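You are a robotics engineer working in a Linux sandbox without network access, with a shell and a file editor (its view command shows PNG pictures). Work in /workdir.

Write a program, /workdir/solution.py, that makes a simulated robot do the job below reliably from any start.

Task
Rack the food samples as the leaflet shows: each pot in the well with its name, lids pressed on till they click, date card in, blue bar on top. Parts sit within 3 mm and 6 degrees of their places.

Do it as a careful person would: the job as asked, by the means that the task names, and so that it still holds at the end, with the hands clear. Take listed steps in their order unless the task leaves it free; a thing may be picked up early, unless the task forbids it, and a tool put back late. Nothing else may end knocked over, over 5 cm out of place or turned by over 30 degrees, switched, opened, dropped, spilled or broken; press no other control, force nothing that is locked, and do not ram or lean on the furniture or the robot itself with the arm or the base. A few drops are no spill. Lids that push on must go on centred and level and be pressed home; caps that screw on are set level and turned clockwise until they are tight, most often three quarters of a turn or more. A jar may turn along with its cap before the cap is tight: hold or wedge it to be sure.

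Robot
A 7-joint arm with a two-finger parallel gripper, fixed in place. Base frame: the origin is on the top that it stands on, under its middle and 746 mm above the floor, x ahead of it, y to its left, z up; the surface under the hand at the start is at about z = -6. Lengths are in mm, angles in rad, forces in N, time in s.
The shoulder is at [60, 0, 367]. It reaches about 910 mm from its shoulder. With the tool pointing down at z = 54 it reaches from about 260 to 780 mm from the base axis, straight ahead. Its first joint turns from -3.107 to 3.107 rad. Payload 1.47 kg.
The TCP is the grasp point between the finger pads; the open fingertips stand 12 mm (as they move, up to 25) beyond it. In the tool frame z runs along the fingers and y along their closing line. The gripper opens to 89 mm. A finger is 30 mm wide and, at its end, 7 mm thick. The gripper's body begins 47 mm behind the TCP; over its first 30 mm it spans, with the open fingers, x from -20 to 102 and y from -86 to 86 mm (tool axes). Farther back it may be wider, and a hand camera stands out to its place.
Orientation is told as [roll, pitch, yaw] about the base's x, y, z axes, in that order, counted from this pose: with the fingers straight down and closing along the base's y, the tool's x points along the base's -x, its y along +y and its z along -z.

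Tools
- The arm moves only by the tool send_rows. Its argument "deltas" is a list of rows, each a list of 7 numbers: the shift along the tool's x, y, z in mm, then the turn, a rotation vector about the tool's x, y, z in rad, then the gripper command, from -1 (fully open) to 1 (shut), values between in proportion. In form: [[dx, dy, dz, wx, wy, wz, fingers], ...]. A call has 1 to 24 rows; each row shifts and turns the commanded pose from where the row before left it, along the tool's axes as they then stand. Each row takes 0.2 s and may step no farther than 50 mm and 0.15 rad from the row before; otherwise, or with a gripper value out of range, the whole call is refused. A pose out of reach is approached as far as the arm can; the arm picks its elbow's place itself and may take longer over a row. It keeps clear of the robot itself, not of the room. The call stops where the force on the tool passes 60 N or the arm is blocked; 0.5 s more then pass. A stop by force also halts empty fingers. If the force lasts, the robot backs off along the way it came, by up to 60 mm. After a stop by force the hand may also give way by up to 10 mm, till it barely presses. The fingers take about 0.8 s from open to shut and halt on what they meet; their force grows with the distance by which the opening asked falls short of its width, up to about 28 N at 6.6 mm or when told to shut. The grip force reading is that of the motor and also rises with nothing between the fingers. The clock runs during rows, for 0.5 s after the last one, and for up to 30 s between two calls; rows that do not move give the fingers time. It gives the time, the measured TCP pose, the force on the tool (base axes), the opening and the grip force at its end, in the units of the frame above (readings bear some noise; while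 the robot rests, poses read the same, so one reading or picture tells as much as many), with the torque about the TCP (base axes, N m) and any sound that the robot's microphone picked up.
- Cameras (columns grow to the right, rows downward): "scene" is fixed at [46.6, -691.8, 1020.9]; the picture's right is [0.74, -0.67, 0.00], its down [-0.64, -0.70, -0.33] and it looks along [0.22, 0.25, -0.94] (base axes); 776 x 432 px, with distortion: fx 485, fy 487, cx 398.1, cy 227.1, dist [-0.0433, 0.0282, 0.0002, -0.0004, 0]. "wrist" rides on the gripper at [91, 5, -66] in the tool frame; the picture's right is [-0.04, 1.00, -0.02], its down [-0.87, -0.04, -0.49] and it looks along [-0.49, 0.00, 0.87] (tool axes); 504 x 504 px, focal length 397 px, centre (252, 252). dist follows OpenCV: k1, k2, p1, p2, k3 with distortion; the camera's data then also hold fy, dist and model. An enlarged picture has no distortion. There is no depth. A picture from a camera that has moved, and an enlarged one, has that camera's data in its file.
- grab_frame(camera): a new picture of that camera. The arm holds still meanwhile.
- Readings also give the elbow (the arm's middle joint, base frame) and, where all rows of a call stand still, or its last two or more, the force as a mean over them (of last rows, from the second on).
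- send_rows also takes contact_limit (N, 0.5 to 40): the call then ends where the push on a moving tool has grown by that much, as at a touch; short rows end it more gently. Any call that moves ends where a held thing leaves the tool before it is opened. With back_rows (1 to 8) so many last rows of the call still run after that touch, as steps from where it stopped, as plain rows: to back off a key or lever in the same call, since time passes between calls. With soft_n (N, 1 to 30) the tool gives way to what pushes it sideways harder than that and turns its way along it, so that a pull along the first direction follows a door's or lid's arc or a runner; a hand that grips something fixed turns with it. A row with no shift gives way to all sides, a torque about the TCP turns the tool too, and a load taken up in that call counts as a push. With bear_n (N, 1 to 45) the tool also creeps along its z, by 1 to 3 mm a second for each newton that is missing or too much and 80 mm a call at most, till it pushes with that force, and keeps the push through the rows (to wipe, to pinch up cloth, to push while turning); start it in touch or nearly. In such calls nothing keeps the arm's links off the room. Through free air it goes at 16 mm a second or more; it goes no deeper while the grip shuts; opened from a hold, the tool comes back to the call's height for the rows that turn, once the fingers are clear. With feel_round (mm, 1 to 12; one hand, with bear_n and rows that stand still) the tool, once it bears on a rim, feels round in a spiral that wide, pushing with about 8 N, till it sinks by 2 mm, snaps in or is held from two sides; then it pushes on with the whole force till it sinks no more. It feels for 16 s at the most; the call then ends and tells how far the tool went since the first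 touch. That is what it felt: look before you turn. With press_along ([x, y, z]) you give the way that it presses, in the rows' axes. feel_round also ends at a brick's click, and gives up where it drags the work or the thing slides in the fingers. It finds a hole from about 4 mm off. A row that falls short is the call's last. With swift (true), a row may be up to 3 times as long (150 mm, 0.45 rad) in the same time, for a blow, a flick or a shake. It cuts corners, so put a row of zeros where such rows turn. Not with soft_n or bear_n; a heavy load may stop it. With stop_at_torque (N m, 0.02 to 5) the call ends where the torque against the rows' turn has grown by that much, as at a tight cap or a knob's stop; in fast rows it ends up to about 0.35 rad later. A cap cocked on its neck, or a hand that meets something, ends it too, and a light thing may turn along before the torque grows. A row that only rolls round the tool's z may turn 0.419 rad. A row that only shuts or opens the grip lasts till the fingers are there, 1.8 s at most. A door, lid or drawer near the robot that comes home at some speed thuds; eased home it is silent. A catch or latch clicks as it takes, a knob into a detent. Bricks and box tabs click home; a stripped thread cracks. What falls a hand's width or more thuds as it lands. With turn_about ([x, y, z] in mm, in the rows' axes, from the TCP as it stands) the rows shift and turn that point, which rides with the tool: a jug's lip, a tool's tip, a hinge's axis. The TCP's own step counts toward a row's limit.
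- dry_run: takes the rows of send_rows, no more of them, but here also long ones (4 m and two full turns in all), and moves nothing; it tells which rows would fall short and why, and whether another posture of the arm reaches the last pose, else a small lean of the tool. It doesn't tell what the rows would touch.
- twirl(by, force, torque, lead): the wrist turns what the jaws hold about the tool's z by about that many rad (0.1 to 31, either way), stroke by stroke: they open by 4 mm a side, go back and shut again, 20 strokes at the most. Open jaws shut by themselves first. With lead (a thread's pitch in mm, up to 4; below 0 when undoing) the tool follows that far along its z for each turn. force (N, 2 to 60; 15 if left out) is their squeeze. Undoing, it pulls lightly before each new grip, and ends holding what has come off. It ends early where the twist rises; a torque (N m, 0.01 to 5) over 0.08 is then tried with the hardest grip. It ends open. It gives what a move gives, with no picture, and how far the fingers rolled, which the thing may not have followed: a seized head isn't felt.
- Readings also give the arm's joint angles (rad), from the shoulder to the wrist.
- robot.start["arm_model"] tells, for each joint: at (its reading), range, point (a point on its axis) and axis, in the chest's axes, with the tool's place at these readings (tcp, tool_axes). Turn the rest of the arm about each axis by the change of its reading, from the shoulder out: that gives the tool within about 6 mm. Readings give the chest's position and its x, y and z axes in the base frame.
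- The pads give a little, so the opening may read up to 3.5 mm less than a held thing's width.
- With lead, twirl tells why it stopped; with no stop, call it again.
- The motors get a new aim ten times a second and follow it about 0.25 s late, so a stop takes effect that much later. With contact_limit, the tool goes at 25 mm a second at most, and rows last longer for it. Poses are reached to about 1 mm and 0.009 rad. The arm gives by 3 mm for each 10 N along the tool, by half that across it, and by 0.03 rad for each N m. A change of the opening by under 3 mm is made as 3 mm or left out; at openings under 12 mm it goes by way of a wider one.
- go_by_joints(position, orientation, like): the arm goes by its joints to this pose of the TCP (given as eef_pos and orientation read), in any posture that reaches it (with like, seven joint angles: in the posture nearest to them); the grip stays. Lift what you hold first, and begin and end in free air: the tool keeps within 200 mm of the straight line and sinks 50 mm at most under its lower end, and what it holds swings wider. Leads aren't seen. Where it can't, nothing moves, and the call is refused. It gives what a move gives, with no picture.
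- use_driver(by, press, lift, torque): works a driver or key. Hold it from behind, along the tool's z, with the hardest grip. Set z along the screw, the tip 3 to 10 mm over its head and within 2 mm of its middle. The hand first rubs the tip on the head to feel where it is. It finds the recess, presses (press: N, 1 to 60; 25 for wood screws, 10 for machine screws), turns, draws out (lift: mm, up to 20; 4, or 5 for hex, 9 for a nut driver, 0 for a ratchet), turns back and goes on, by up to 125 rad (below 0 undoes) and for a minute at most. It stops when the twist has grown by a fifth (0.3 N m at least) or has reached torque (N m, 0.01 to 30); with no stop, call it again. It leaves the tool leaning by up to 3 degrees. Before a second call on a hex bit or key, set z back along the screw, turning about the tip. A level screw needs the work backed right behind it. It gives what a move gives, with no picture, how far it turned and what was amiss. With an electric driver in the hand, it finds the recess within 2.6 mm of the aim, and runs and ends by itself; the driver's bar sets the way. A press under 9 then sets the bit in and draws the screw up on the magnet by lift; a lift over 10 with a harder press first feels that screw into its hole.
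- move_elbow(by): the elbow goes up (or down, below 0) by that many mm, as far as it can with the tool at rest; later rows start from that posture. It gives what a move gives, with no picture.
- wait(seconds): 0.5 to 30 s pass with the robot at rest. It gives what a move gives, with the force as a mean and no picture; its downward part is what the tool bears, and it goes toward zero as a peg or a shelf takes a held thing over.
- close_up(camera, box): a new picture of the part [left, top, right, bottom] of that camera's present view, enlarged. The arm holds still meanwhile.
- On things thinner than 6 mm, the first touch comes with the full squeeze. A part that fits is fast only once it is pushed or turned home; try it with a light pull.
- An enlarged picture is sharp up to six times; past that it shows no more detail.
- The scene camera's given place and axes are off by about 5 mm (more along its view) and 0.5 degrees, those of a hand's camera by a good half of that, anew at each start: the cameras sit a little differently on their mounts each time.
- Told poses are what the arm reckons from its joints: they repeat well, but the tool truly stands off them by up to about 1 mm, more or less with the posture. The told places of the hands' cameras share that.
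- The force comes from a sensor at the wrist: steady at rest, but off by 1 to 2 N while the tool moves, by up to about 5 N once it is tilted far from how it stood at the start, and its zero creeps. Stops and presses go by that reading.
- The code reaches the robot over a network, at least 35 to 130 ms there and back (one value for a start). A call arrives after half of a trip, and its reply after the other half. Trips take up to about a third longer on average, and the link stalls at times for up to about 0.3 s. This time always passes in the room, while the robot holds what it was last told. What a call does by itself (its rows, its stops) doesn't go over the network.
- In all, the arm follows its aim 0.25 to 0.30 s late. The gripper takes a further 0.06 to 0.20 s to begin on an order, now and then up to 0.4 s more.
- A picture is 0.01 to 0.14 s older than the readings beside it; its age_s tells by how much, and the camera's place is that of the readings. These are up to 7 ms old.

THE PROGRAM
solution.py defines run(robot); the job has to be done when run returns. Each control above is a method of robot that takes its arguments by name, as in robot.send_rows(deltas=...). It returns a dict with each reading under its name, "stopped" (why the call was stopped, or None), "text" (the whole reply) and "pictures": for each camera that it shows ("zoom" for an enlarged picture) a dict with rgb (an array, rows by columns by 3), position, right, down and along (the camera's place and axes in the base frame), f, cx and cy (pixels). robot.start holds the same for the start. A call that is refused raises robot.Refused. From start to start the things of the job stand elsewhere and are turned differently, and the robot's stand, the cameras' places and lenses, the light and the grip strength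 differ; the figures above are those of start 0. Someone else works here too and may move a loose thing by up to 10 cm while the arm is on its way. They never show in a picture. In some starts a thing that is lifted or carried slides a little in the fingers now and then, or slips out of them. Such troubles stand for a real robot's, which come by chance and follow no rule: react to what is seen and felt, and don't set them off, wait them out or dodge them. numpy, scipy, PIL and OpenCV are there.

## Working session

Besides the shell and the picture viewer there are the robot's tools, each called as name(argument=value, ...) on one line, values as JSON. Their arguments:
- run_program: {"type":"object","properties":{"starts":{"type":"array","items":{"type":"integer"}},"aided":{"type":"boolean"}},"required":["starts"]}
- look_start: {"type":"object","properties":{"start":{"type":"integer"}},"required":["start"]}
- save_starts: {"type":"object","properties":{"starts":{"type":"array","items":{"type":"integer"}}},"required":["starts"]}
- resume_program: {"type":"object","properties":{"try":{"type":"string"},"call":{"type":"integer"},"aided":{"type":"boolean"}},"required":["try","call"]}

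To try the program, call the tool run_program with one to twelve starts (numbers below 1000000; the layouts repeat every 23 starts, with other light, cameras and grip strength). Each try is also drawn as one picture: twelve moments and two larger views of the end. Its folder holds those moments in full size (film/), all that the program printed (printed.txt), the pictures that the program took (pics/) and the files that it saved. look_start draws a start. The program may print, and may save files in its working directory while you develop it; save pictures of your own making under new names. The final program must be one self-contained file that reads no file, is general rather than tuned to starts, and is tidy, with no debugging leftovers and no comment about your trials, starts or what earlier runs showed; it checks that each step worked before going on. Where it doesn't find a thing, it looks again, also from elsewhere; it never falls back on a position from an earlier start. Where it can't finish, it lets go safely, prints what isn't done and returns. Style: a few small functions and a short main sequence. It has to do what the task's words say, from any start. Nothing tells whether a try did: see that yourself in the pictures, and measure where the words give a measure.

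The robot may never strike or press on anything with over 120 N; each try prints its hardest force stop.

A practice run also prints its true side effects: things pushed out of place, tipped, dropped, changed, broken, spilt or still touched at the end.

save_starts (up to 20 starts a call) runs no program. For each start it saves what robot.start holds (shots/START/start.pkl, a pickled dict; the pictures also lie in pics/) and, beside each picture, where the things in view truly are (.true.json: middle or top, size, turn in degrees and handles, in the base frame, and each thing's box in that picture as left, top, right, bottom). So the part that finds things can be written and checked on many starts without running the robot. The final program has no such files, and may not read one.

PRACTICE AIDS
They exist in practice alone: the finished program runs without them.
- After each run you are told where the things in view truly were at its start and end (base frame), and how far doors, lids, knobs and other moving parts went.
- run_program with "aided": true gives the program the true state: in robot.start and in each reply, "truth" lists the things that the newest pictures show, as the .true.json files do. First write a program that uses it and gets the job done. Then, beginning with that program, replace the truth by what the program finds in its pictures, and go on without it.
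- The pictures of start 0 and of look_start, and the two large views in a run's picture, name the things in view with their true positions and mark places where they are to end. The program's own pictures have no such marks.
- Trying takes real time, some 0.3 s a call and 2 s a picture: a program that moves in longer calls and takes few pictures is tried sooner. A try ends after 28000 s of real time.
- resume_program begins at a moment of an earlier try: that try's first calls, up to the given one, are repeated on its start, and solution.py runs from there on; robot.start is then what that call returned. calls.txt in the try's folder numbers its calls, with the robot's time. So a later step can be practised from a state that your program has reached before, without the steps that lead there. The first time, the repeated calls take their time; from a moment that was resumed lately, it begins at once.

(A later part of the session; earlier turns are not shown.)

```bash
cd /workdir/dev; ls; ls ../runs | tail -15
```

```text
brief.py
cal.pkl
dbg.py
e1.py
e2.py
e3.py
ed.py
ev.sh
geo.py
geo2.py
geo3.py
lay.py
lg.sh
lib.py
m.png
mk.sh
mont.py
old_g_task.txt
plate.py
sc0.png
sc1.png
sc2.png
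sc3.png
show.sh
smoke.py
src
src_old
survey.py
sz.py
t1.py
t10.py
t11.py
t12.py
t13.py
t14.py
t15.py
t16.py
t17.py
t18.py
t19.py
t2.py
t20.py
t21.py
t22.pkl
t22.py
t23.py
t24.py
t25.py
t26.py
t27.py
t28.py
t29.py
t3.py
t30.py
t31.py
t32.py
t33.py
t34.py
t35.py
t36.py
t37.py
t38.py
t4.py
t5.py
t6.py
t7.py
t8.py
t9.py
t_col.py
t_det.py
t_det0.py
t_dim.py
t_fit.py
t_plan.py
t_rack.py
v1.py
v2.py
v3.py
x.py
x1.py
x2.py
x3.npy
x3.py
x4.py
x5.py
x6.py
x_base.py
037_start111
037_start112
037_start113
038_start110
038_start114
038_start115
038_start116
038_start117
038_start118
038_start119
038_start120
038_start121
038_start122
038_start123
038_start124
```

```bash
cd /workdir/dev; cat src/g_task.py
```

```text
# ---------------------------------------------------------------- taking and placing

# Where a thing ends on the rack: the height of its foot, and the height at which it first meets its seat.
SEATS = {"pot": (11.0, BLOCK_TOP), "lid": (57.0, 67.0), "card": (11.0, SLOT[2]), "bar": (69.0, 89.0)}
# How far under a thing's width the fingers are told to shut: the pots are thin and crack in a hard grip.
SQUEEZE = {"pot": 4.5, "lid": 6.0, "card": 9.0, "bar": 8.0}
# The share of its outline that a thing has to show where it is expected.
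LEAST_MATCH = {"pot": 0.45, "lid": 0.55, "card": 0.68, "bar": 0.58}
# Offsets at which a seat is tried, along the thing's x and y.
PROBES = [(0, 0), (0, 0), (-2, 0), (2, 0), (0, 1), (0, -1), (-3.5, 0), (3.5, 0)]
# The hand's pitch before and after it turns a thing by a quarter.
RIGHTING = (1.1 - QUARTER, 1.1)
PRESS = 46.0
TRIES = 8


def approach(bench, thing, seat, caution):
    """Comes over a thing and measures it there, till it lies as expected. Gives the plan for taking it."""
    bench.arm.grip(jaws_for(thing, WIDE))
    for doubt in (0.08, 0.0, -0.06, -0.06):
        load, grasp, onward = plan_grasp(thing, seat, bench.besides(thing), caution)
        bench.ease_elbow(grasp)
        bench.go(backed(grasp, HOVER))
        before, view = replace(thing), bench.look()
        if not recognise(bench, thing, [view], LEAST_MATCH[thing.kind] + doubt):
            search(bench, thing)
        elif np.linalg.norm(thing.foot - before.foot) < 8 and thing.pitch == before.pitch:
            thing.fallen = thing.pitch != 0 or thing.kind == "lid" and is_hollow(view, thing)
            poses = grasps_of(thing, load, int(np.cos(grasp[3] - thing.yaw) < 0))
            return load, poses[np.argmax(np.cos(poses[:, 3] - grasp[3]))], onward
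    raise Trouble(f"the {thing.name} could not be measured")


def reach_round(bench, thing, grasp):
    """Lowers the open fingers round a thing."""
    arm = bench.arm
    if clearance(grasp, bench.besides(thing), arm.width) < 0:
        arm.grip(jaws_for(thing, NARROW))
    arm.move(backed(grasp, HOVER - 10))
    if arm.touch(grasp, 8.0, 5.0) and np.linalg.norm(arm.at - grasp[:3]) > 2.5:
        raise Trouble(f"the fingers met something at the {thing.name}")


def is_in_place(bench, thing):
    """Whether a thing, or the card's stand, is still where it was measured, now that the fingers are round it."""
    thing = bench.named("stand")[0] if thing.kind == "card" else thing
    found, match = best_fit(thing, [bench.look()], (8, 8, 0, 0.15 * thing.has_sides), (10, 6, 3, 1.5), [bench.rack])
    L("  -> in place", thing.name, _f(thing.local(found.foot)), round(match, 2), _err(thing))  # DEV
    return match > 0.3 and np.linalg.norm(found.foot - thing.foot) < 5


def take(bench, thing, load, grasp):
    """Closes the fingers on a thing and lifts it off its place."""
    arm, width = bench.arm, jaws_for(thing, 0)
    if arm.grip(max(width - SQUEEZE[thing.kind], 0)) > width + 3 or not arm.holds:
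        raise Trouble(f"the {thing.name} is not between the fingers")
    bench.held, bench.load, bench.grasp = thing, load, grasp
    bench.things.remove(thing)
    lifted = shifted(grasp, (24 if thing.kind == "card" else 5) * UP)
    outward = max(-np.tan(grasp[4]), 0) * way(grasp[3])  # fingers that lean back may be under the robot's stand
    arm.move([lifted, shifted(lifted, (HANGS[thing.kind] + 5) * (UP + outward))], 8.0)


def lower(bench, pose, slack, force=4.0):
    """Lowers the load to a pose, or up to the slack below it, till it rests. The card bears only a light touch."""
    bench.arm.touch(shifted(pose, -slack * UP), 2.0 if bench.held.kind == "card" else force, 2.5)
    if not bench.arm.holds:
        raise Trouble(f"the {bench.held.name} has slipped out")


def release(bench):
    """Opens the fingers, lifts them off and notes where the load was left."""
    pose = bench.arm.pose
    bench.held.settle(in_room(bench.load, pose))
    bench.things.append(bench.held)
    bench.arm.grip(jaws_for(bench.held, 6))
    bench.held = bench.load = None
    bench.arm.send(backed(pose, HOVER), 15.0)
    bench.arm.rest()


def set_down(bench, pose):
    """Puts the load down on the table, or the card into its stand."""
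    bench.go(shifted(pose, (80 if bench.held.kind == "card" else 32) * UP))
    lower(bench, pose, 6)
    release(bench)


def stand_aside(bench):
    """Stands the load on a free place; a fallen one is righted there by quarter turns, each with a new grip."""
    thing, lean = bench.held, bench.load.pitch - bench.grasp[4]
    pitches = RIGHTING if lean > -1 else RIGHTING[::-1]
    quarters = thing.fallen * (1 if thing.pitch else 2)
    loads = [grip_on(thing, pitch) for pitch in pitches[2 - quarters:]]
    holds = [(bench.load, lean)] + [(load, load.pitch - pitch) for load in loads for pitch in pitches]
    place, heading = free_spot(np.r_[thing.foot[:2], bench.rack.foot[2]], holds, bench.things)
    poses = [resting(load, place, heading, lean) for load, lean in holds]
    set_down(bench, poses[0])
    for load, grasp, pose in zip(loads, poses[1::2], poses[2::2]):
        bench.arm.grip(jaws_for(thing, WIDE))
        bench.go(backed(grasp, HOVER))
        reach_round(bench, thing, grasp)
        take(bench, thing, load, grasp)
        set_down(bench, pose)
    thing.foot[2] = place[2]


def line_up(bench, place, heading):
    """Measures the rack from close above it, and a lid or the card in the hand. Gives the pose that seats the load."""
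    view, pose, kind = bench.look(), bench.arm.pose, bench.held.kind
    if follow_rack(bench, [view]) < 0.4:
        raise Trouble("the rack is not where it was")
    if kind == "lid":
        bench.load = in_hand(held_lid(in_room(bench.load, pose), view), pose)
    if kind == "card":
        bench.load = in_hand(held_card(in_room(grip_on(bench.held, bench.grasp[4]), pose), view), pose)
    seat = seat_of(bench.held, bench.rack, place)
    return poses_for(bench.load, seat.foot, nearest_turn(seat.yaw, heading))


def is_home(bench, place, pose):
    """Whether the load is down in its seat. If the hand stands high, the camera tells: the load may have slid."""
    above, kind = bench.arm.at[2] - pose[2], bench.held.kind
    if above < 3.5 or kind in ("lid", "card"):
        return -4.5 < above < (12.0 if kind == "card" else 3.5)
    seat, view = seat_of(bench.held, bench.rack, place), bench.look()
    deep, high = (refine(seat.nudged([0, 0, z - SEATS[kind][0], 0, 0, 0]), [view], (1, 1, 0, 0, 0, 0), (3, 1.5), bench.things)[1]
                  for z in SEATS[kind])
    return deep > max(high, LEAST_MATCH[kind])


def push_in(bench, place, pose):
    """Lowers the load gently, then firmly, then feeling round, and tells whether it came home."""
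    lower(bench, pose, 8)
    home = is_home(bench, place, pose)
    if home or bench.held.kind == "card":
        return home
    lower(bench, pose, 3, 10.0)
    if is_home(bench, place, pose):
        return True
    bench.arm.feel_round()
    return is_home(bench, place, pose)


def insert(bench, place, pose):
    """Brings the load over its seat and lowers it till it rests at the right depth."""
    arm, kind = bench.arm, bench.held.kind
    high = pose[2] + bench.rack.scale * np.diff(SEATS[kind])[0] + HANGS[kind] + 7
    bench.go(raised_to(pose, high))
    for x, y in PROBES if kind == "card" else PROBES[:2]:
        pose = shifted(line_up(bench, place, pose[3]), turn(pose[3]) @ [x, y, 0])
        arm.move(raised_to(pose, high), 10.0)
        if push_in(bench, place, pose):
            return
        arm.send(raised_to(arm.pose, high), 10.0)
    raise Trouble(f"the {bench.held.name} did not go in")


def recover(bench):
    """Frees the hand after a mishap: what it still holds goes back to where it was."""
    arm, thing = bench.arm, bench.held
    if thing and arm.holds:
        arm.send(backed(arm.pose, 40), 15.0)
        arm.rest()
        set_down(bench, bench.grasp)
    elif thing:
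        release(bench)
    else:
        arm.grip(arm.reply["opening"] + 12)
        arm.send(backed(arm.pose, 40), 15.0)
        arm.rest()


def seat_of(thing, rack, place):
    yaw = nearest_turn(rack.yaw + QUARTER, thing.yaw) if thing.kind == "bar" else rack.yaw
    return Thing(thing.name, rack.at([*place[:2], SEATS[thing.kind][0]]), yaw, rack.scale)


def as_seated(bench, thing, place, views):
    """Fits a thing at its place in the rack. Gives it as found, as it should sit, and the match of its outline."""
    follow_rack(bench, views)
    seat = seat_of(thing, bench.rack, place)
    found, match = best_fit(seat, views, (2, 2, 0, 0), (3.5, 2, 1.2), bench.besides(thing))
    return found, seat, match


def shows_seated(bench, thing, place, views):
    """Whether the views show the thing sitting at its place in the rack."""
    found, seat, match = as_seated(bench, thing, place, views)
    L("  -> seated", thing.name, _f(seat.local(found.foot)[:2]), round(match, 2), round(min(unlikeness(view, found) for view in views)) if thing.kind == "pot" else '')  # DEV
    return (match > LEAST_MATCH[thing.kind] and np.linalg.norm(found.foot - seat.foot) < 4.5
            and (thing.kind != "pot" or min(unlikeness(view, found) for view in views) < 20))


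def bring(bench, thing, place):
    """Puts a thing at its place (x, y on the rack), and tries again after a mishap."""
    caution = 1.0
    for _ in range(TRIES):
        try:
            load, grasp, onward = approach(bench, thing, seat_of(thing, bench.rack, place), caution)
            reach_round(bench, thing, grasp)
            if caution < 3 and not thing.fallen and not is_in_place(bench, thing):
                raise Trouble(f"the {thing.name} has been moved")
            take(bench, thing, load, grasp)
            if thing.fallen or onward is None:
                stand_aside(bench)
                caution = 0.5
                continue
            insert(bench, place, onward)
            release(bench)
            if shows_seated(bench, thing, place, [bench.look()]):
                thing.foot[2] = seat_of(thing, bench.rack, place).foot[2]
                return
        except Trouble:
            recover(bench)
            caution += 1
        if shows_seated(bench, thing, place, search(bench, bench.rack)):
            thing.settle(seat_of(thing, bench.rack, place))
            return
        thing.foot[2] = bench.rack.foot[2]
        search(bench, thing)
    raise Trouble(f"the {thing.name} is not in its place")


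def press(bench, lid):
    """Presses a lid with the shut fingers, harder and harder, till it clicks or bears the full force."""
    arm, top = bench.arm, lid.at([0, 0, 13.5])
    tips = [Thing("lid", -fingertip(0.0) * UP - [15 * np.sign(pitch), 0, 0], pitch=pitch) for pitch in PITCHES[4:13]]
    poses = np.vstack([poses_for(tip, top, HEADINGS) for tip in tips])
    pose = poses[np.argmin(effort(poses, bench.besides(lid), 0.0) + 15 * np.abs(poses[:, 4]) + 5 * (poses[:, 4] != 0)
                           + 0.2 * np.abs(spin(poses) - spin(arm.pose)))]
    arm.grip(0.0)
    bench.go(shifted(pose, 14 * UP))
    arm.touch(shifted(pose, 5 * UP))
    pose, depth, pace = arm.pose, 9.0, 0.45  # slowly: a lid that is struck clicks before it is down
    while depth < 47 and not arm.send(shifted(pose, -depth * UP), pace):
        force = np.array(arm.reply["ft_force"])
        if force[2] > PRESS or arm.reply.get("heard"):
            break
        pose[:2] += 0.12 * force[:2]  # give way sideways, so as not to drag the rack
        depth, pace = depth + (2.5 if force[2] < 30 else 1.2), 0.9
    arm.stay()
    arm.send(shifted(pose, HOVER * UP), 12.0)


def rack_up(bench, thing, place):
    bring(bench, thing, place)
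    bench.rack.contents.append(thing)


def close_pot(bench, pot, lid):
    """Sets a lid on a pot and clicks it home; a lid that does not click is set on anew."""
    bench.arm.sounds = ""
    for _ in range(3):
        bring(bench, lid, bench.rack.local(pot.foot))
        if "snap" not in bench.arm.sounds:
            press(bench, lid)
        if "snap" in bench.arm.sounds:
            bench.rack.contents.append(lid)
            return follow_rack(bench, [bench.look()])
    raise Trouble(f"the lid of the {pot.name} did not click")


def steady(bench, card, limit):
    """If the card's middle leans out by more than the limit, the fingers stand it up and fence it in till it is at rest."""
    arm = bench.arm
    for _ in range(5):
        grasp = plan_grasp(card, card, bench.besides(card))[1]
        bench.ease_elbow(grasp)
        bench.go(backed(grasp, HOVER))
        found, seat, _ = as_seated(bench, card, SLOT, [bench.look()])
        L("  -> steady", _f(seat.local(found.middle)[:2]), [u["tilt"] for u in _S["truth"] if "date" in u["name"]])  # DEV
        if abs(seat.local(found.middle)[1]) * card.scale < limit:
            return
        arm.grip(jaws_for(card, 13))
        if not arm.touch(grasp, 8.0, 5.0):
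            arm.grip(arm.grip(0.0) + 3.5)
            arm.stay(4)
        arm.send(backed(grasp, HOVER), 8.0)


def let_go(bench):
    """Sets the load down on whatever is under it, and lifts the hand clear."""
    if bench.held:
        depth = in_room(bench.load, bench.arm.pose).foot[2] - bench.rack.foot[2]
        bench.arm.touch(shifted(bench.arm.pose, -depth * UP))
        release(bench)
    bench.arm.touch(backed(bench.arm.pose, HOVER), 10.0)


def run(robot):
    bench, left = Bench(robot), ["pots", "lids", "date card", "bar"]
    try:
        foods = find_rack(bench)
        survey(bench)
        for food, well in zip(foods, WELLS):
            rack_up(bench, *bench.named(food), well)
        left.remove("pots")
        for food, lid in zip(foods, bench.named("lid")):
            close_pot(bench, *bench.named(food), lid)
        left.remove("lids")
        search(bench, bench.rack)
        rack_up(bench, *bench.named("card"), SLOT)
        steady(bench, *bench.named("card"), 1.5)
        left.remove("date card")
        rack_up(bench, *bench.named("bar"), WELLS[2])
        steady(bench, *bench.named("card"), 2.9)
        search(bench, bench.rack)
    except (Trouble, robot.Refused) as trouble:
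        print(f"Stopped: {trouble}. Not done: {', '.join(left)}.")
        let_go(bench)
```

```bash
cd /workdir/dev; cat src/a_motion.py src/e_plan.py src/f_bench.py
```

```text
"""Racks the food samples: pots into their wells, lids clicked on, date card in, keeper bar on top.

Lengths are in mm. A pose of the hand is (x, y, z, heading, pitch): the hand camera stands out toward
the heading, the fingers lean that way by the pitch, and their closing line is always level.
"""
from dataclasses import dataclass, field, replace
from itertools import combinations, product

import cv2
import numpy as np
from scipy import ndimage
from scipy.optimize import least_squares, linear_sum_assignment
from scipy.sparse.csgraph import dijkstra
from scipy.spatial import cKDTree
from scipy.spatial.transform import Rotation

# ---------------------------------------------------------------- the robot

SHOULDER = np.array([60.0, 0.0, 367.0])
WRIST_BACK, WRIST_ASIDE = 247.0, 76.0
WRIST_NEAR, WRIST_FAR = 165.0, 644.0
FULL_OPEN = 88.9
MAX_SPIN = 2.7
QUARTER = np.pi / 2
UP = np.array([0.0, 0.0, 1.0])


class Trouble(Exception):
    """A step did not work."""


def wrap(angle):
    return (angle + np.pi) % (2 * np.pi) - np.pi


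def nearest_turn(yaw, near):
    """The yaw or its opposite, whichever is nearer to another."""
    return near + wrap(2 * (yaw - near)) / 2


def way(angle):
    return np.stack([np.cos(angle), np.sin(angle), 0 * angle], -1)


def turn(yaw, pitch=0.0, roll=0.0):
    angles = np.stack(np.broadcast_arrays(roll, pitch, yaw), -1)
    return Rotation.from_euler("xyz", angles.reshape(-1, 3)).as_matrix().reshape(*angles.shape, 3)


def axes(pose):
    """The tool's axes (columns) at one pose or at many."""
    return turn(pose[..., 3], -pose[..., 4], np.pi)


def bearing(point):
    """Distance and direction from the arm's first joint."""
    x, y = point[..., 0] - SHOULDER[0], point[..., 1]
    return np.hypot(x, y), np.arctan2(y, x)


def spin(pose):
    """How far the last joint stands from the middle of its range."""
    return wrap(pose[..., 3] - bearing(pose)[1])


def wrist(pose):
    return pose[..., :3] - WRIST_BACK * axes(pose)[..., 2]


def stretch(pose):
    """The distance from the shoulder to the end of the forearm."""
    along, arm = axes(pose)[..., 2], wrist(pose) - SHOULDER
    ahead = np.sum(arm * along, -1)
    aside = np.linalg.norm(arm - ahead[..., None] * along, axis=-1)
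    return np.hypot(ahead, aside - WRIST_ASIDE)


def shifted(pose, step):
    return pose + step @ np.eye(3, 5)


def raised_to(pose, height):
    return shifted(pose, (height - pose[2]) * UP)


def backed(pose, distance):
    return shifted(pose, -distance * axes(pose)[..., 2])


def sweep(start, end, count=20):
    """Poses from start to end round the base, the last joint keeping off its stop."""
    ends = [np.r_[bearing(p), p[2], spin(p), p[4]] for p in (start, end)]
    reach, angle, z, twist, pitch = np.linspace(*ends, count).T
    return np.c_[SHOULDER[0] + reach * np.cos(angle), reach * np.sin(angle), z, angle + twist, pitch]


class Arm:
    """Turns poses into rows and keeps the last readings."""

    def __init__(self, robot):
        self.robot = robot
        self.width = FULL_OPEN
        self.sounds = ""
        self.note(robot.start, resync=True)

    def note(self, reply, resync=False):
        self.reply = reply
        self.sounds += str(reply.get("heard", ""))
        self.at = np.array(reply["eef_pos"], float)
        self.axes = turn(*reply["orientation"][::-1]) @ np.diag([-1.0, 1.0, -1.0])
        if resync:
            self.aim, self.aim_axes = self.at, self.axes
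        elif reply["stopped"]:
            self.aim = self.at
            self.trust_axes(0.0 if "measured" in reply["stopped"] else 0.015)
        return reply["stopped"]

    @property
    def pose(self):
        yaw, pitch, _ = Rotation.from_matrix(self.axes).as_euler("ZYX")
        return np.r_[self.at, yaw, -pitch]

    @property
    def holds(self):
        return self.reply["opening"] > self.width + (1.5 if self.width else 0.2)

    def row(self, step=(0, 0, 0), twist=(0, 0, 0)):
        return [float(v) for v in (*step, *twist, 1 - 2 * self.width / FULL_OPEN)]

    def rows_to(self, poses, pace):
        """The rows through these poses, and the aim after each."""
        rows, aims, at, now = [], [], self.aim, self.aim_axes
        for pose in np.atleast_2d(poses):
            step, twist = pose[:3] - at, Rotation.from_matrix(now.T @ axes(pose)).as_rotvec()
            count = 1 + int(max(np.linalg.norm(step) / pace, np.linalg.norm(twist) / 0.145))
            for _ in range(count):
                rows.append(self.row(now.T @ step / count, twist / count))
                at, now = at + step / count, now @ Rotation.from_rotvec(twist / count).as_matrix()
                aims.append((at, now))
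        return rows, aims

    def send(self, poses, pace=40.0, **options):
        """Moves through the poses; gives the reason of a stop, if there was one."""
        rows, aims = self.rows_to(poses, pace)
        for first in range(0, len(rows), 24):
            self.aim, self.aim_axes = aims[first:first + 24][-1]
            if self.note(self.robot.send_rows(deltas=rows[first:first + 24], **options)):
                break
        return self.reply["stopped"]

    def move(self, poses, pace=40.0):
        """A move through free air, which has to arrive."""
        goal = np.atleast_2d(poses)[-1]
        if not self.send(poses, pace) and np.linalg.norm(self.at - goal[:3]) > 3:
            self.rest()
            self.send(goal, pace)
        if self.reply["stopped"] or np.linalg.norm(self.at - goal[:3]) > 6:
            raise Trouble(f"the hand did not arrive ({self.note(self.reply, resync=True) or 'out of reach'})")

    def touch(self, pose, force=3.0, pace=4.0):
        """Goes gently toward the pose and tells whether it met something."""
        return bool(self.send(pose, pace, contact_limit=force))

    def stay(self, count=1, **options):
        return self.note(self.robot.send_rows(deltas=[self.row()] * count, **options))

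    def rest(self):
        """Lets the arm settle in free air, where it shows how true the reckoned aim is."""
        self.stay()
        self.aim = self.aim + (self.at - self.aim) * np.where(np.abs(self.at - self.aim) > 1.2, 1.0, 0.3)
        self.trust_axes(0.012)

    def trust_axes(self, limit):
        if np.abs(self.axes - self.aim_axes).max() > limit:
            self.aim_axes = self.axes

    def feel_round(self):
        """Bears down lightly and feels round for a seat."""
        self.stay(3, bear_n=6, feel_round=4, press_along=(-UP @ self.axes).tolist())
        self.note(self.reply, resync=True)

    def grip(self, width):
        """Sets the fingers and gives the opening that they came to."""
        self.width = min(width, FULL_OPEN)
        self.stay()
        return self.reply["opening"]

    def unwind(self, pose):
        """Goes to a pose in free air in the plain posture, elbow up."""
        like = [float(bearing(pose)[1]), 0.0, 0.0, 1.8, 0.0, 1.0, float(-spin(pose))]
        angles = Rotation.from_matrix(axes(pose) @ np.diag([-1.0, 1.0, -1.0])).as_euler("xyz")
        try:
            reply = self.robot.go_by_joints(position=pose[:3].tolist(), orientation=angles.tolist(), like=like)
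        except self.robot.Refused:
            return self.move(sweep(self.pose, pose)[1:])
        self.aim, self.aim_axes = pose[:3], axes(pose)
        self.note(reply)



# ---------------------------------------------------------------- choosing poses and ways
# A load is a thing in the hand's frame: origin at the TCP, x toward the camera, z against the fingers.

HEADINGS = np.linspace(-np.pi, np.pi, 24, endpoint=False)
PITCHES = np.arange(-8, 12) / 10
BARRED = 1000.0
HOVER = 70.0
# The room between each finger and a thing that is to be taken: as a rule, and in a crowded place.
WIDE, NARROW = 11.0, 4.0


def hand_frame(pose):
    return turn(pose[..., 3], -pose[..., 4])


def in_room(load, pose):
    return Thing(load.name, pose[:3] + hand_frame(pose) @ load.foot, pose[3] + load.yaw, load.scale, load.pitch - pose[4])


def in_hand(thing, pose):
    return Thing(thing.name, (thing.foot - pose[:3]) @ hand_frame(pose), wrap(thing.yaw - pose[3]), thing.scale,
                 thing.pitch + pose[4])


def grip_on(thing, pitch):
    """The load that a thing makes when the fingers take it with this pitch against its own axis."""
    width, height, depth = thing.scale * np.array(GRIPS[thing.kind])
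    corner = 0.0
    if thing.kind in ("lid", "bar"):
        corner = np.clip(-30 * pitch, -9, 9)
        depth = (depth - (15 - abs(corner)) * abs(np.sin(pitch))) / np.cos(pitch)
    else:
        depth *= 0.4 if thing.pitch else max(np.cos(pitch) ** 2, 0.4)
    foot = [corner, 0, depth - fingertip(width)] - height * turn(0.0, pitch)[:, 2]
    return Thing(thing.name, foot, 0.0, thing.scale, pitch)


def poses_for(load, foot, yaws, lean=0.0):
    """The poses that hold a load with its foot at a point and with this lean, one for each yaw."""
    poses = np.stack(np.broadcast_arrays(*foot.T, yaws - load.yaw, load.pitch - lean), -1)
    return shifted(poses, -hand_frame(poses) @ load.foot)


def resting(load, place, yaws, lean):
    """The poses at which a round load rests on a place of the table, upright or on its side."""
    radius, _, height = load.scale * np.array(SOLIDS[load.kind][0][4:])
    return poses_for(load, place + radius * abs(np.sin(lean)) * UP - height / 2 * np.sin(lean) * way(yaws), yaws, lean)


def grasps_of(thing, load, flip):
    """The poses that take a thing as this load; a thing that is not round from above, from one of its two sides."""
    yaws = np.array([thing.yaw + np.pi * flip]) if thing.has_sides else HEADINGS
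    return poses_for(load, thing.foot, yaws, thing.pitch * (-1) ** flip)


def balls(width, load):
    """Balls (x, y, z, radius) that cover the hand and its load."""
    y, tip = width / 2, -fingertip(width)
    side = [(x, y + 4, tip + 4, 4) for x in (-12, 0, 12)] + [(x, y + 7, tip + 22, 7) for x in (-9, 9)]
    side += [(0, y + 15, tip + 45, 16), (0, y + 24, 66, 20), (0, 25, 105, 38), (0, 10, 160, 55), (0, 0, 230, 65),
             (84, 30, 70, 22), (84, 8, 70, 22), (60, 10, 115, 40)]
    parts = [side, np.multiply(side, [1, -1, 1, 1])]
    if load:
        _, _, length, breadth, corner, bottom, top = SOLIDS[load.kind][0]
        lines = [np.linspace(-half, half, 3 + int(half / 8)) for half in (length + 0.8 * corner, breadth + 0.8 * corner)]
        parts.append(load.at(list(product(*lines, (bottom - HANGS[load.kind], bottom, top)))) @ np.eye(3, 4))
    return np.vstack(parts)


def clearance(poses, things, width, load=None):
    """The least gap between the hand and the things, for each pose."""
    cover = balls(width, load)
    middles = poses[..., None, :3] + cover[:, :3] @ hand_frame(poses).swapaxes(-1, -2)
    return np.min([(thing.distance(middles) - cover[:, 3]).min(-1) for thing in things], 0)


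def strain(poses):
    """How awkward poses are for the arm."""
    reach, twist = stretch(poses), np.abs(spin(poses))
    radius, angle = bearing(wrist(poses))
    askew = np.abs(wrap(angle - bearing(poses)[1]))
    barred = (reach < WRIST_NEAR) | (reach > WRIST_FAR) | (twist > MAX_SPIN) | (radius < 190)
    return (BARRED * barred + 6 * ramp(reach, 250, WRIST_NEAR) ** 2 + 4 * ramp(reach, 625, WRIST_FAR)
            + 3 * ramp(radius, 290, 190) + 8 * ramp(angle, 1.85, 2.2) + 12 * ramp(askew, 0.35, 0.8)
            + 2 * (twist / MAX_SPIN) ** 3)


def effort(poses, things, width):
    """The cost of working at poses: strain, and crowding there and on the way in."""
    steps = np.stack([backed(poses, distance) for distance in (0, HOVER / 2, HOVER)])
    gap = clearance(steps, things, width).min(0)
    return strain(steps).max(0) + 5 * ramp(gap, 25, 0) ** 2 + 20 * ramp(gap, 2, -4) + BARRED * (gap < -4)


def jaws_for(thing, spare):
    return thing.scale * GRIPS[thing.kind][0] + 2 * spare


def easiest(grasps, thing, things):
    costs = np.minimum(effort(grasps, things, jaws_for(thing, WIDE)), effort(grasps, things, jaws_for(thing, NARROW)) + 12)
    return costs.min(), grasps[np.argmin(costs)]


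def plan_grasp(thing, seat, things, caution=1):
    """The best load and pose to take a thing with, and its pose at the seat: None if it needs a new grip first.

    The greater the caution, the more an easy way of taking it counts.
    """
    options, ends = [], (0, 40) if thing.pitch and thing.kind == "pot" else (0,)  # a fallen pot may be taken near either end
    for pitch, flip, end in product(PITCHES, (0, 1), ends):
        load = grip_on(thing, pitch + thing.pitch * (-1) ** flip)
        load.foot = load.at(end * UP)
        taking, grasp = easiest(grasps_of(thing, load, flip), thing, things)
        pose = poses_for(load, seat.foot, seat.yaw + np.pi * flip)
        options.append((taking + end / 10, effort(pose, things, jaws_for(thing, 5)) + 25 * abs(pitch), load, grasp, pose))
    detour = 0 if thing.pitch else min(option[1] for option in options) + (4 if thing.kind in ROUND else BARRED)
    options += [(taking, detour + 3 * abs(grasp[4]), load, grasp, None) for taking, _, load, grasp, _ in options]
    taking, seating, load, grasp, pose = min(options, key=lambda option: caution * option[0] + option[1])
    if taking + seating >= BARRED:
        raise Trouble(f"no way to take the {thing.name}")
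    return load, grasp, pose


def room_at(points, things):
    return np.min([thing.distance(points) for thing in things], 0)


def free_spot(near, holds, things):
    """A roomy place and a heading that suit all these (load, lean) pairs; it lies between things on the table."""
    feet = [near] + [thing.foot for thing in things]
    places = np.vstack([np.linspace(a, b, 9)[1:-1] for a, b in combinations(feet, 2)])
    places[:, 2] = near[2]
    radius, pitch = bearing(places)[0], np.mean([load.pitch - lean for load, lean in holds])
    costs = (((radius - 490 - 160 * pitch) / 90) ** 2 + BARRED * (np.abs(radius - 480) > 190)
             + 25 * np.maximum((90 - room_at(places, things)) / 60, 0) ** 4 + np.linalg.norm(places - near, axis=1) / 70)
    options = []
    for _ in range(25):
        place = places[np.argmin(costs)]
        efforts = sum(effort(resting(load, place, HEADINGS, lean), things, jaws_for(load, 8)) for load, lean in holds)
        options.append((costs.min() + efforts.min(), place, HEADINGS[np.argmin(efforts)]))
        costs += BARRED * (np.linalg.norm(places - place, axis=1) < 30)
    return min(options, key=lambda option: option[0])[1:]


def lane(start, goal, things):
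    """Points on the table from start to goal: round the things where that is not far, and wide of the tall ones."""
    lines = [np.arange(min(ends) - 165, max(ends) + 165, 10.0) for ends in zip(start[:2], goal[:2])]
    points = np.vstack([[*goal[:2], start[2]], start, list(product(*lines, start[2:]))])
    radius = bearing(points)[0]
    toll = 1 + 60 * ramp(radius, 300, 100) + 5 * ramp(radius, 680, 900)
    for height, berth, weight in ((5, 45, 4), (50, 50, 8), (85, 70, 16), (280, 165, 600)):
        toll += weight * ramp(room_at(points + height * UP, things), berth, 15)
    tree = cKDTree(points)
    links = tree.sparse_distance_matrix(tree, 23.0, output_type="coo_matrix")
    links.data *= toll[links.row] + toll[links.col]
    onward, path = dijkstra(links, indices=0, return_predecessors=True)[1], [1]
    while path[-1]:
        path.append(onward[path[-1]])
    return points[path]


def lengths(steps):
    return np.r_[0, np.cumsum(steps)]


def low_carry(start, goal, things, load, table):
    """Poses that carry a round thing low over the table, where a fall does the least harm."""
    first, last = in_room(load, start), in_room(load, goal)
    feet = lane(np.r_[first.foot[:2], table], last.foot, things)
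    gone = lengths(np.linalg.norm(np.diff(feet, axis=0), axis=1))
    slopes = [end.foot[2] - 1.5 * np.maximum(apart - 45, 0) for end, apart in ((first, gone), (last, gone[-1] - gone))]
    feet[:, 2] = np.maximum(np.max(slopes, 0), table + HANGS[load.kind] + 10)
    twists = [spin(pose) + bearing(pose)[1] - bearing(end.foot)[1] for pose, end in ((start, first), (goal, last))]
    twist, lean = (np.interp(gone, gone[[0, -1]], ends) for ends in (twists, (first.pitch, last.pitch)))
    return poses_for(load, feet, bearing(feet)[1] + twist, lean)


def drawn_in(poses, things):
    """The poses, moved toward the base where the hand would come near the wall."""
    walls = [thing for thing in things if thing.name == "wall"]
    for _ in walls * 3:
        short = np.maximum(25 - clearance(poses, walls, FULL_OPEN), 0)
        poses = shifted(poses, -short[..., None] * way(bearing(poses)[1]))
    return poses


def way_out(pose, things, width, load):
    """The nearest pose at this height from which a load can rise past the robot's plate, which overhangs the table."""
    distances = np.arange(0.0, 200.0, 10.0)
    poses = shifted(pose, distances[:, None, None] * way(HEADINGS))
    over = np.min([clearance(shifted(poses, lift * UP), things[:1], width, load) for lift in (25, 50, 75)], 0)
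    beside = np.minimum.accumulate(clearance(poses, things, width, load))
    costs = distances[:, None] + 30 * np.maximum(18 - over, 0) + 30 * np.maximum(min(beside[0, 0], 12) - beside, 0)
    return poses.reshape(-1, 5)[np.argmin(costs + strain(poses))]


def route(poses, things, width, load):
    """Evenly spaced poses along these, raised wherever the hand or its load would come near a thing."""
    stride, margin = (20.0, 10.0) if load else (38.0, 35.0)
    steps = np.diff(poses, axis=0)
    gone = lengths(np.maximum(np.linalg.norm(steps[:, :3], axis=1), 280 * np.hypot(*steps[:, 3:].T)))
    lifts, index = np.arange(0.0, 300.0, 10.0), np.arange(2 + int(gone[-1] / stride))
    path = np.stack([np.interp(index * gone[-1] / index[-1], gone, column) for column in poses.T], 1)
    path = drawn_in(path, things)
    if not load and len(path) > 4:
        path[:, 2] = np.maximum(path[:, 2], 130)
    gaps = clearance(shifted(path[:, None], lifts[:, None] * UP), things, width, load)
    wanted = np.minimum(gaps[0, 0] + 0.25 * stride * index, gaps[-1, 0] + 0.25 * stride * index[::-1])
    wanted = np.minimum(np.minimum(wanted, margin), gaps.max(1)) - 0.5
    need = lifts[np.argmax(gaps >= wanted[:, None], 1)]
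    path[:, 2] += np.max(need - stride * np.maximum(np.abs(index - index[:, None]) - 1, 0), 1)
    beyond_reach = np.minimum(np.maximum(stretch(path) - 632, 0), 10 * np.minimum(index, index[::-1]))
    path[:, :3] -= beyond_reach[:, None] * way(bearing(path)[1])
    return np.vstack([path, poses[-1]])


# ---------------------------------------------------------------- the robot at its table


class Bench:
    """The arm, its camera, and what is known of the things on the table."""

    def __init__(self, robot):
        self.arm, self.mount, self.white = Arm(robot), np.zeros(6), 1.0
        self.things, self.rack, self.earlier = [Thing("robot", np.zeros(3))], None, []
        self.held = self.load = self.grasp = None
        camera = robot.start["pictures"]["wrist"]
        self.eye, self.gaze = np.array([camera["position"] - self.arm.at, camera["along"]]) @ self.arm.axes

    def named(self, *names):
        return [thing for thing in self.things if thing.name in names]

    def besides(self, thing):
        return [other for other in self.things if other is not thing]

    def look(self):
        self.arm.rest()
        picture = self.arm.robot.grab_frame(camera="wrist")["pictures"]["wrist"]
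        return View(dict(picture, tcp=self.arm.at), self.arm.axes, self.arm.reply["opening"], self.mount, self.white)

    def sight(self, point, distance, heading, pitch):
        """The pose that puts a point in the middle of the picture."""
        pose = np.r_[point, heading, pitch]
        return shifted(pose, -axes(pose) @ (self.eye + distance * self.gaze))

    def look_down(self, point, height):
        """A view of a point from as straight above as is easy for the arm."""
        radius, angle = np.clip(bearing(point), [230, -2.3], [800, 1.8])
        aside = radius - np.clip(radius, 440, 700)
        pitch = np.arctan2(-self.gaze[0], self.gaze[2]) + np.arctan2(aside, height)
        if self.arm.at[2] < 300:
            self.go(self.perch(self.arm.at))
        self.swing(self.sight(SHOULDER * [1, 1, 0] + radius * way(angle), np.hypot(height, aside), angle, pitch))
        return self.look()

    def go(self, goal):
        """Moves to a pose clear of all things; close to the robot's plate it goes straight out and in."""
        stops, width = [self.arm.pose, goal], self.arm.reply["opening"]
        if self.load and self.load.kind == "bar":
            stops[1:1] = [way_out(pose, self.things, width, self.load) for pose in stops]
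        elif np.linalg.norm((goal - stops[0])[:2]) > 40:
            if self.load and self.load.kind in ROUND:
                poses = low_carry(*stops, self.things, self.load, self.rack.foot[2])
                return self.arm.move(route(poses, self.things, width, self.load), 48.0)
            stops[1:1] = [shifted(pose, (260 - bearing(pose)[0]) * way(bearing(pose)[1]))
                          for pose in stops if bearing(pose)[0] < 220]
        self.arm.move(np.vstack([route(leg, self.things, width, self.load) for leg in map(sweep, stops, stops[1:])]), 48.0)

    def swing(self, goal):
        """Goes to a high pose by the joints, through a nearer one if the wall is in the way."""
        path = sweep(self.arm.pose, drawn_in(goal, self.things))
        inner = drawn_in(path, self.things)
        apart = np.linalg.norm(inner - path, axis=1)
        if apart.max() > 20:
            self.arm.unwind(inner[np.argmax(apart)])
        self.arm.unwind(path[-1])

    def perch(self, near):
        """An easy pose above all things."""
        angle = np.clip(bearing(near)[1], -2.0, 1.7)
        return drawn_in(np.r_[SHOULDER + 510 * way(angle) - 22 * UP, angle, 0.0], self.things)

    def ease_elbow(self, toward):
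        """Puts the arm into its plain posture, if it is high up or its elbow has drifted aside."""
        if self.arm.at[2] < 300 and abs(self.arm.reply["joint angles"][2]) > 0.9:
            self.go(self.perch(self.arm.at))
        if self.arm.at[2] > 300:
            self.swing(self.perch(toward))


def find_rack(bench):
    """Finds and measures the rack, and reads which food each well is for."""
    bench.arm.move(raised_to(bench.arm.pose, 350))
    start = bearing(bench.arm.pose)[1]
    for angle in sorted(np.arange(-2.0, 1.9, 0.4), key=lambda angle: abs(angle - 0.7 * start)):
        rack = spot_rack(bench.look_down(SHOULDER + 440 * way(angle), 700))
        if rack is None:
            continue
        middle = rack.at(WELLS[2])
        views = [bench.look_down(middle, 650), bench.look_down(middle, 450)]
        for twist in (-2.1, -0.7, 0.7, 2.1):
            bench.swing(bench.sight(middle, 300, bearing(middle)[1] + twist, 0.0))
            views.append(bench.look())
        rack, mount, match = calibrate(views, rack)
        if match > 0.85:
            bench.rack, bench.mount, bench.white = rack, mount, white_of(views[1], rack)
            bench.things.append(rack)
            return read_strips(views, rack, bench.white)
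    raise Trouble("the rack was not found")


def overview(bench, shift=0.0):
    """Views from above all round the rack."""
    places = [(0, -150), (-330, -130), (-330, 130), (0, 170), (300, 130), (300, -150)]
    return [bench.look_down(bench.rack.at([x * (1 + shift), y * (1 + shift), 0]), 600) for x, y in places]


def survey(bench):
    """Notes where the loose things are, and the leaflet with the wall behind it."""
    wanted = [*FOODS, *["lid"] * 5, "stand", "bar"]
    for shift in (0.0, 0.5, -0.4):
        views = overview(bench, shift)
        bench.earlier += views
        if not bench.named("leaflet"):
            leaflet = spot_leaflet(views, bench.rack)
            bench.things += [leaflet, Thing("wall", leaflet.foot, leaflet.yaw)]
        for kind in ("lid", "bar", "pot", "stand"):
            for thing in spot(views, bench.rack, kind, bench.things):
                if thing.name in wanted:
                    wanted.remove(thing.name)
                    bench.things.append(thing)
        if not wanted:
            bench.things.append(card_in(*bench.named("stand"), bench.rack))
            return
    raise Trouble("not found: " + ", ".join(wanted))


def candidates(bench, thing, views, least=None):
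    """Where the views seem to show a thing, surest first.

    With a least match, its last place is tried too. Without, it may have fallen on its side.
    """
    others = bench.besides(thing)
    fixed = [other for other in others if other.kind in ("robot", "rack", "leaflet", thing.kind)]
    expected, earlier = ([(SURE - least, thing)], []) if least else ([], bench.earlier)
    return [found for found in spot(views, bench.rack, thing.kind, fixed, expected, earlier)
            if found.name == thing.name and (not found.pitch or room_at(found.middle, others) > 9)]


def recognise(bench, thing, views, least=None):
    """Measures a thing wherever the views show it, the card by its stand."""
    if thing.kind == "card":
        stand, = bench.named("stand")
        seen = recognise(bench, stand, views, least)
        thing.settle(card_in(stand, bench.rack))
        return seen
    found = candidates(bench, thing, views, least)
    if found:
        thing.settle(found[0])
    return bool(found)


def confirm_fallen(bench, thing, views):
    """From afar much looks like a thing on its side, so this looks closely at the likeliest places."""
    return recognise(bench, thing, [bench.look_down(guess.middle, 380) for guess in candidates(bench, thing, views)[:3]])


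def search(bench, thing):
    """Looks for a thing from above its last place, then all round. Gives the views that show it."""
    views = [bench.look_down(thing.foot, 450)]
    if recognise(bench, thing, views) and not thing.pitch:
        return views
    for shift in (0.0, 0.5):
        views += overview(bench, shift)
        if recognise(bench, thing, views) and (not thing.pitch or confirm_fallen(bench, thing, views) or shift):
            return views
    raise Trouble(f"the {thing.name} was not found")


def follow_rack(bench, views):
    """Follows small shifts of the rack, which stands loose on the table. Gives how well it matches the views."""
    hiding = bench.things + [in_room(load, bench.arm.pose) for load in [bench.load] if load]
    found, match = refine(bench.rack, views, (3, 3, 0, 0.02, 0, 0), hiding=hiding)
    if match > 0.75:
        bench.rack.settle(found)
    return match
```

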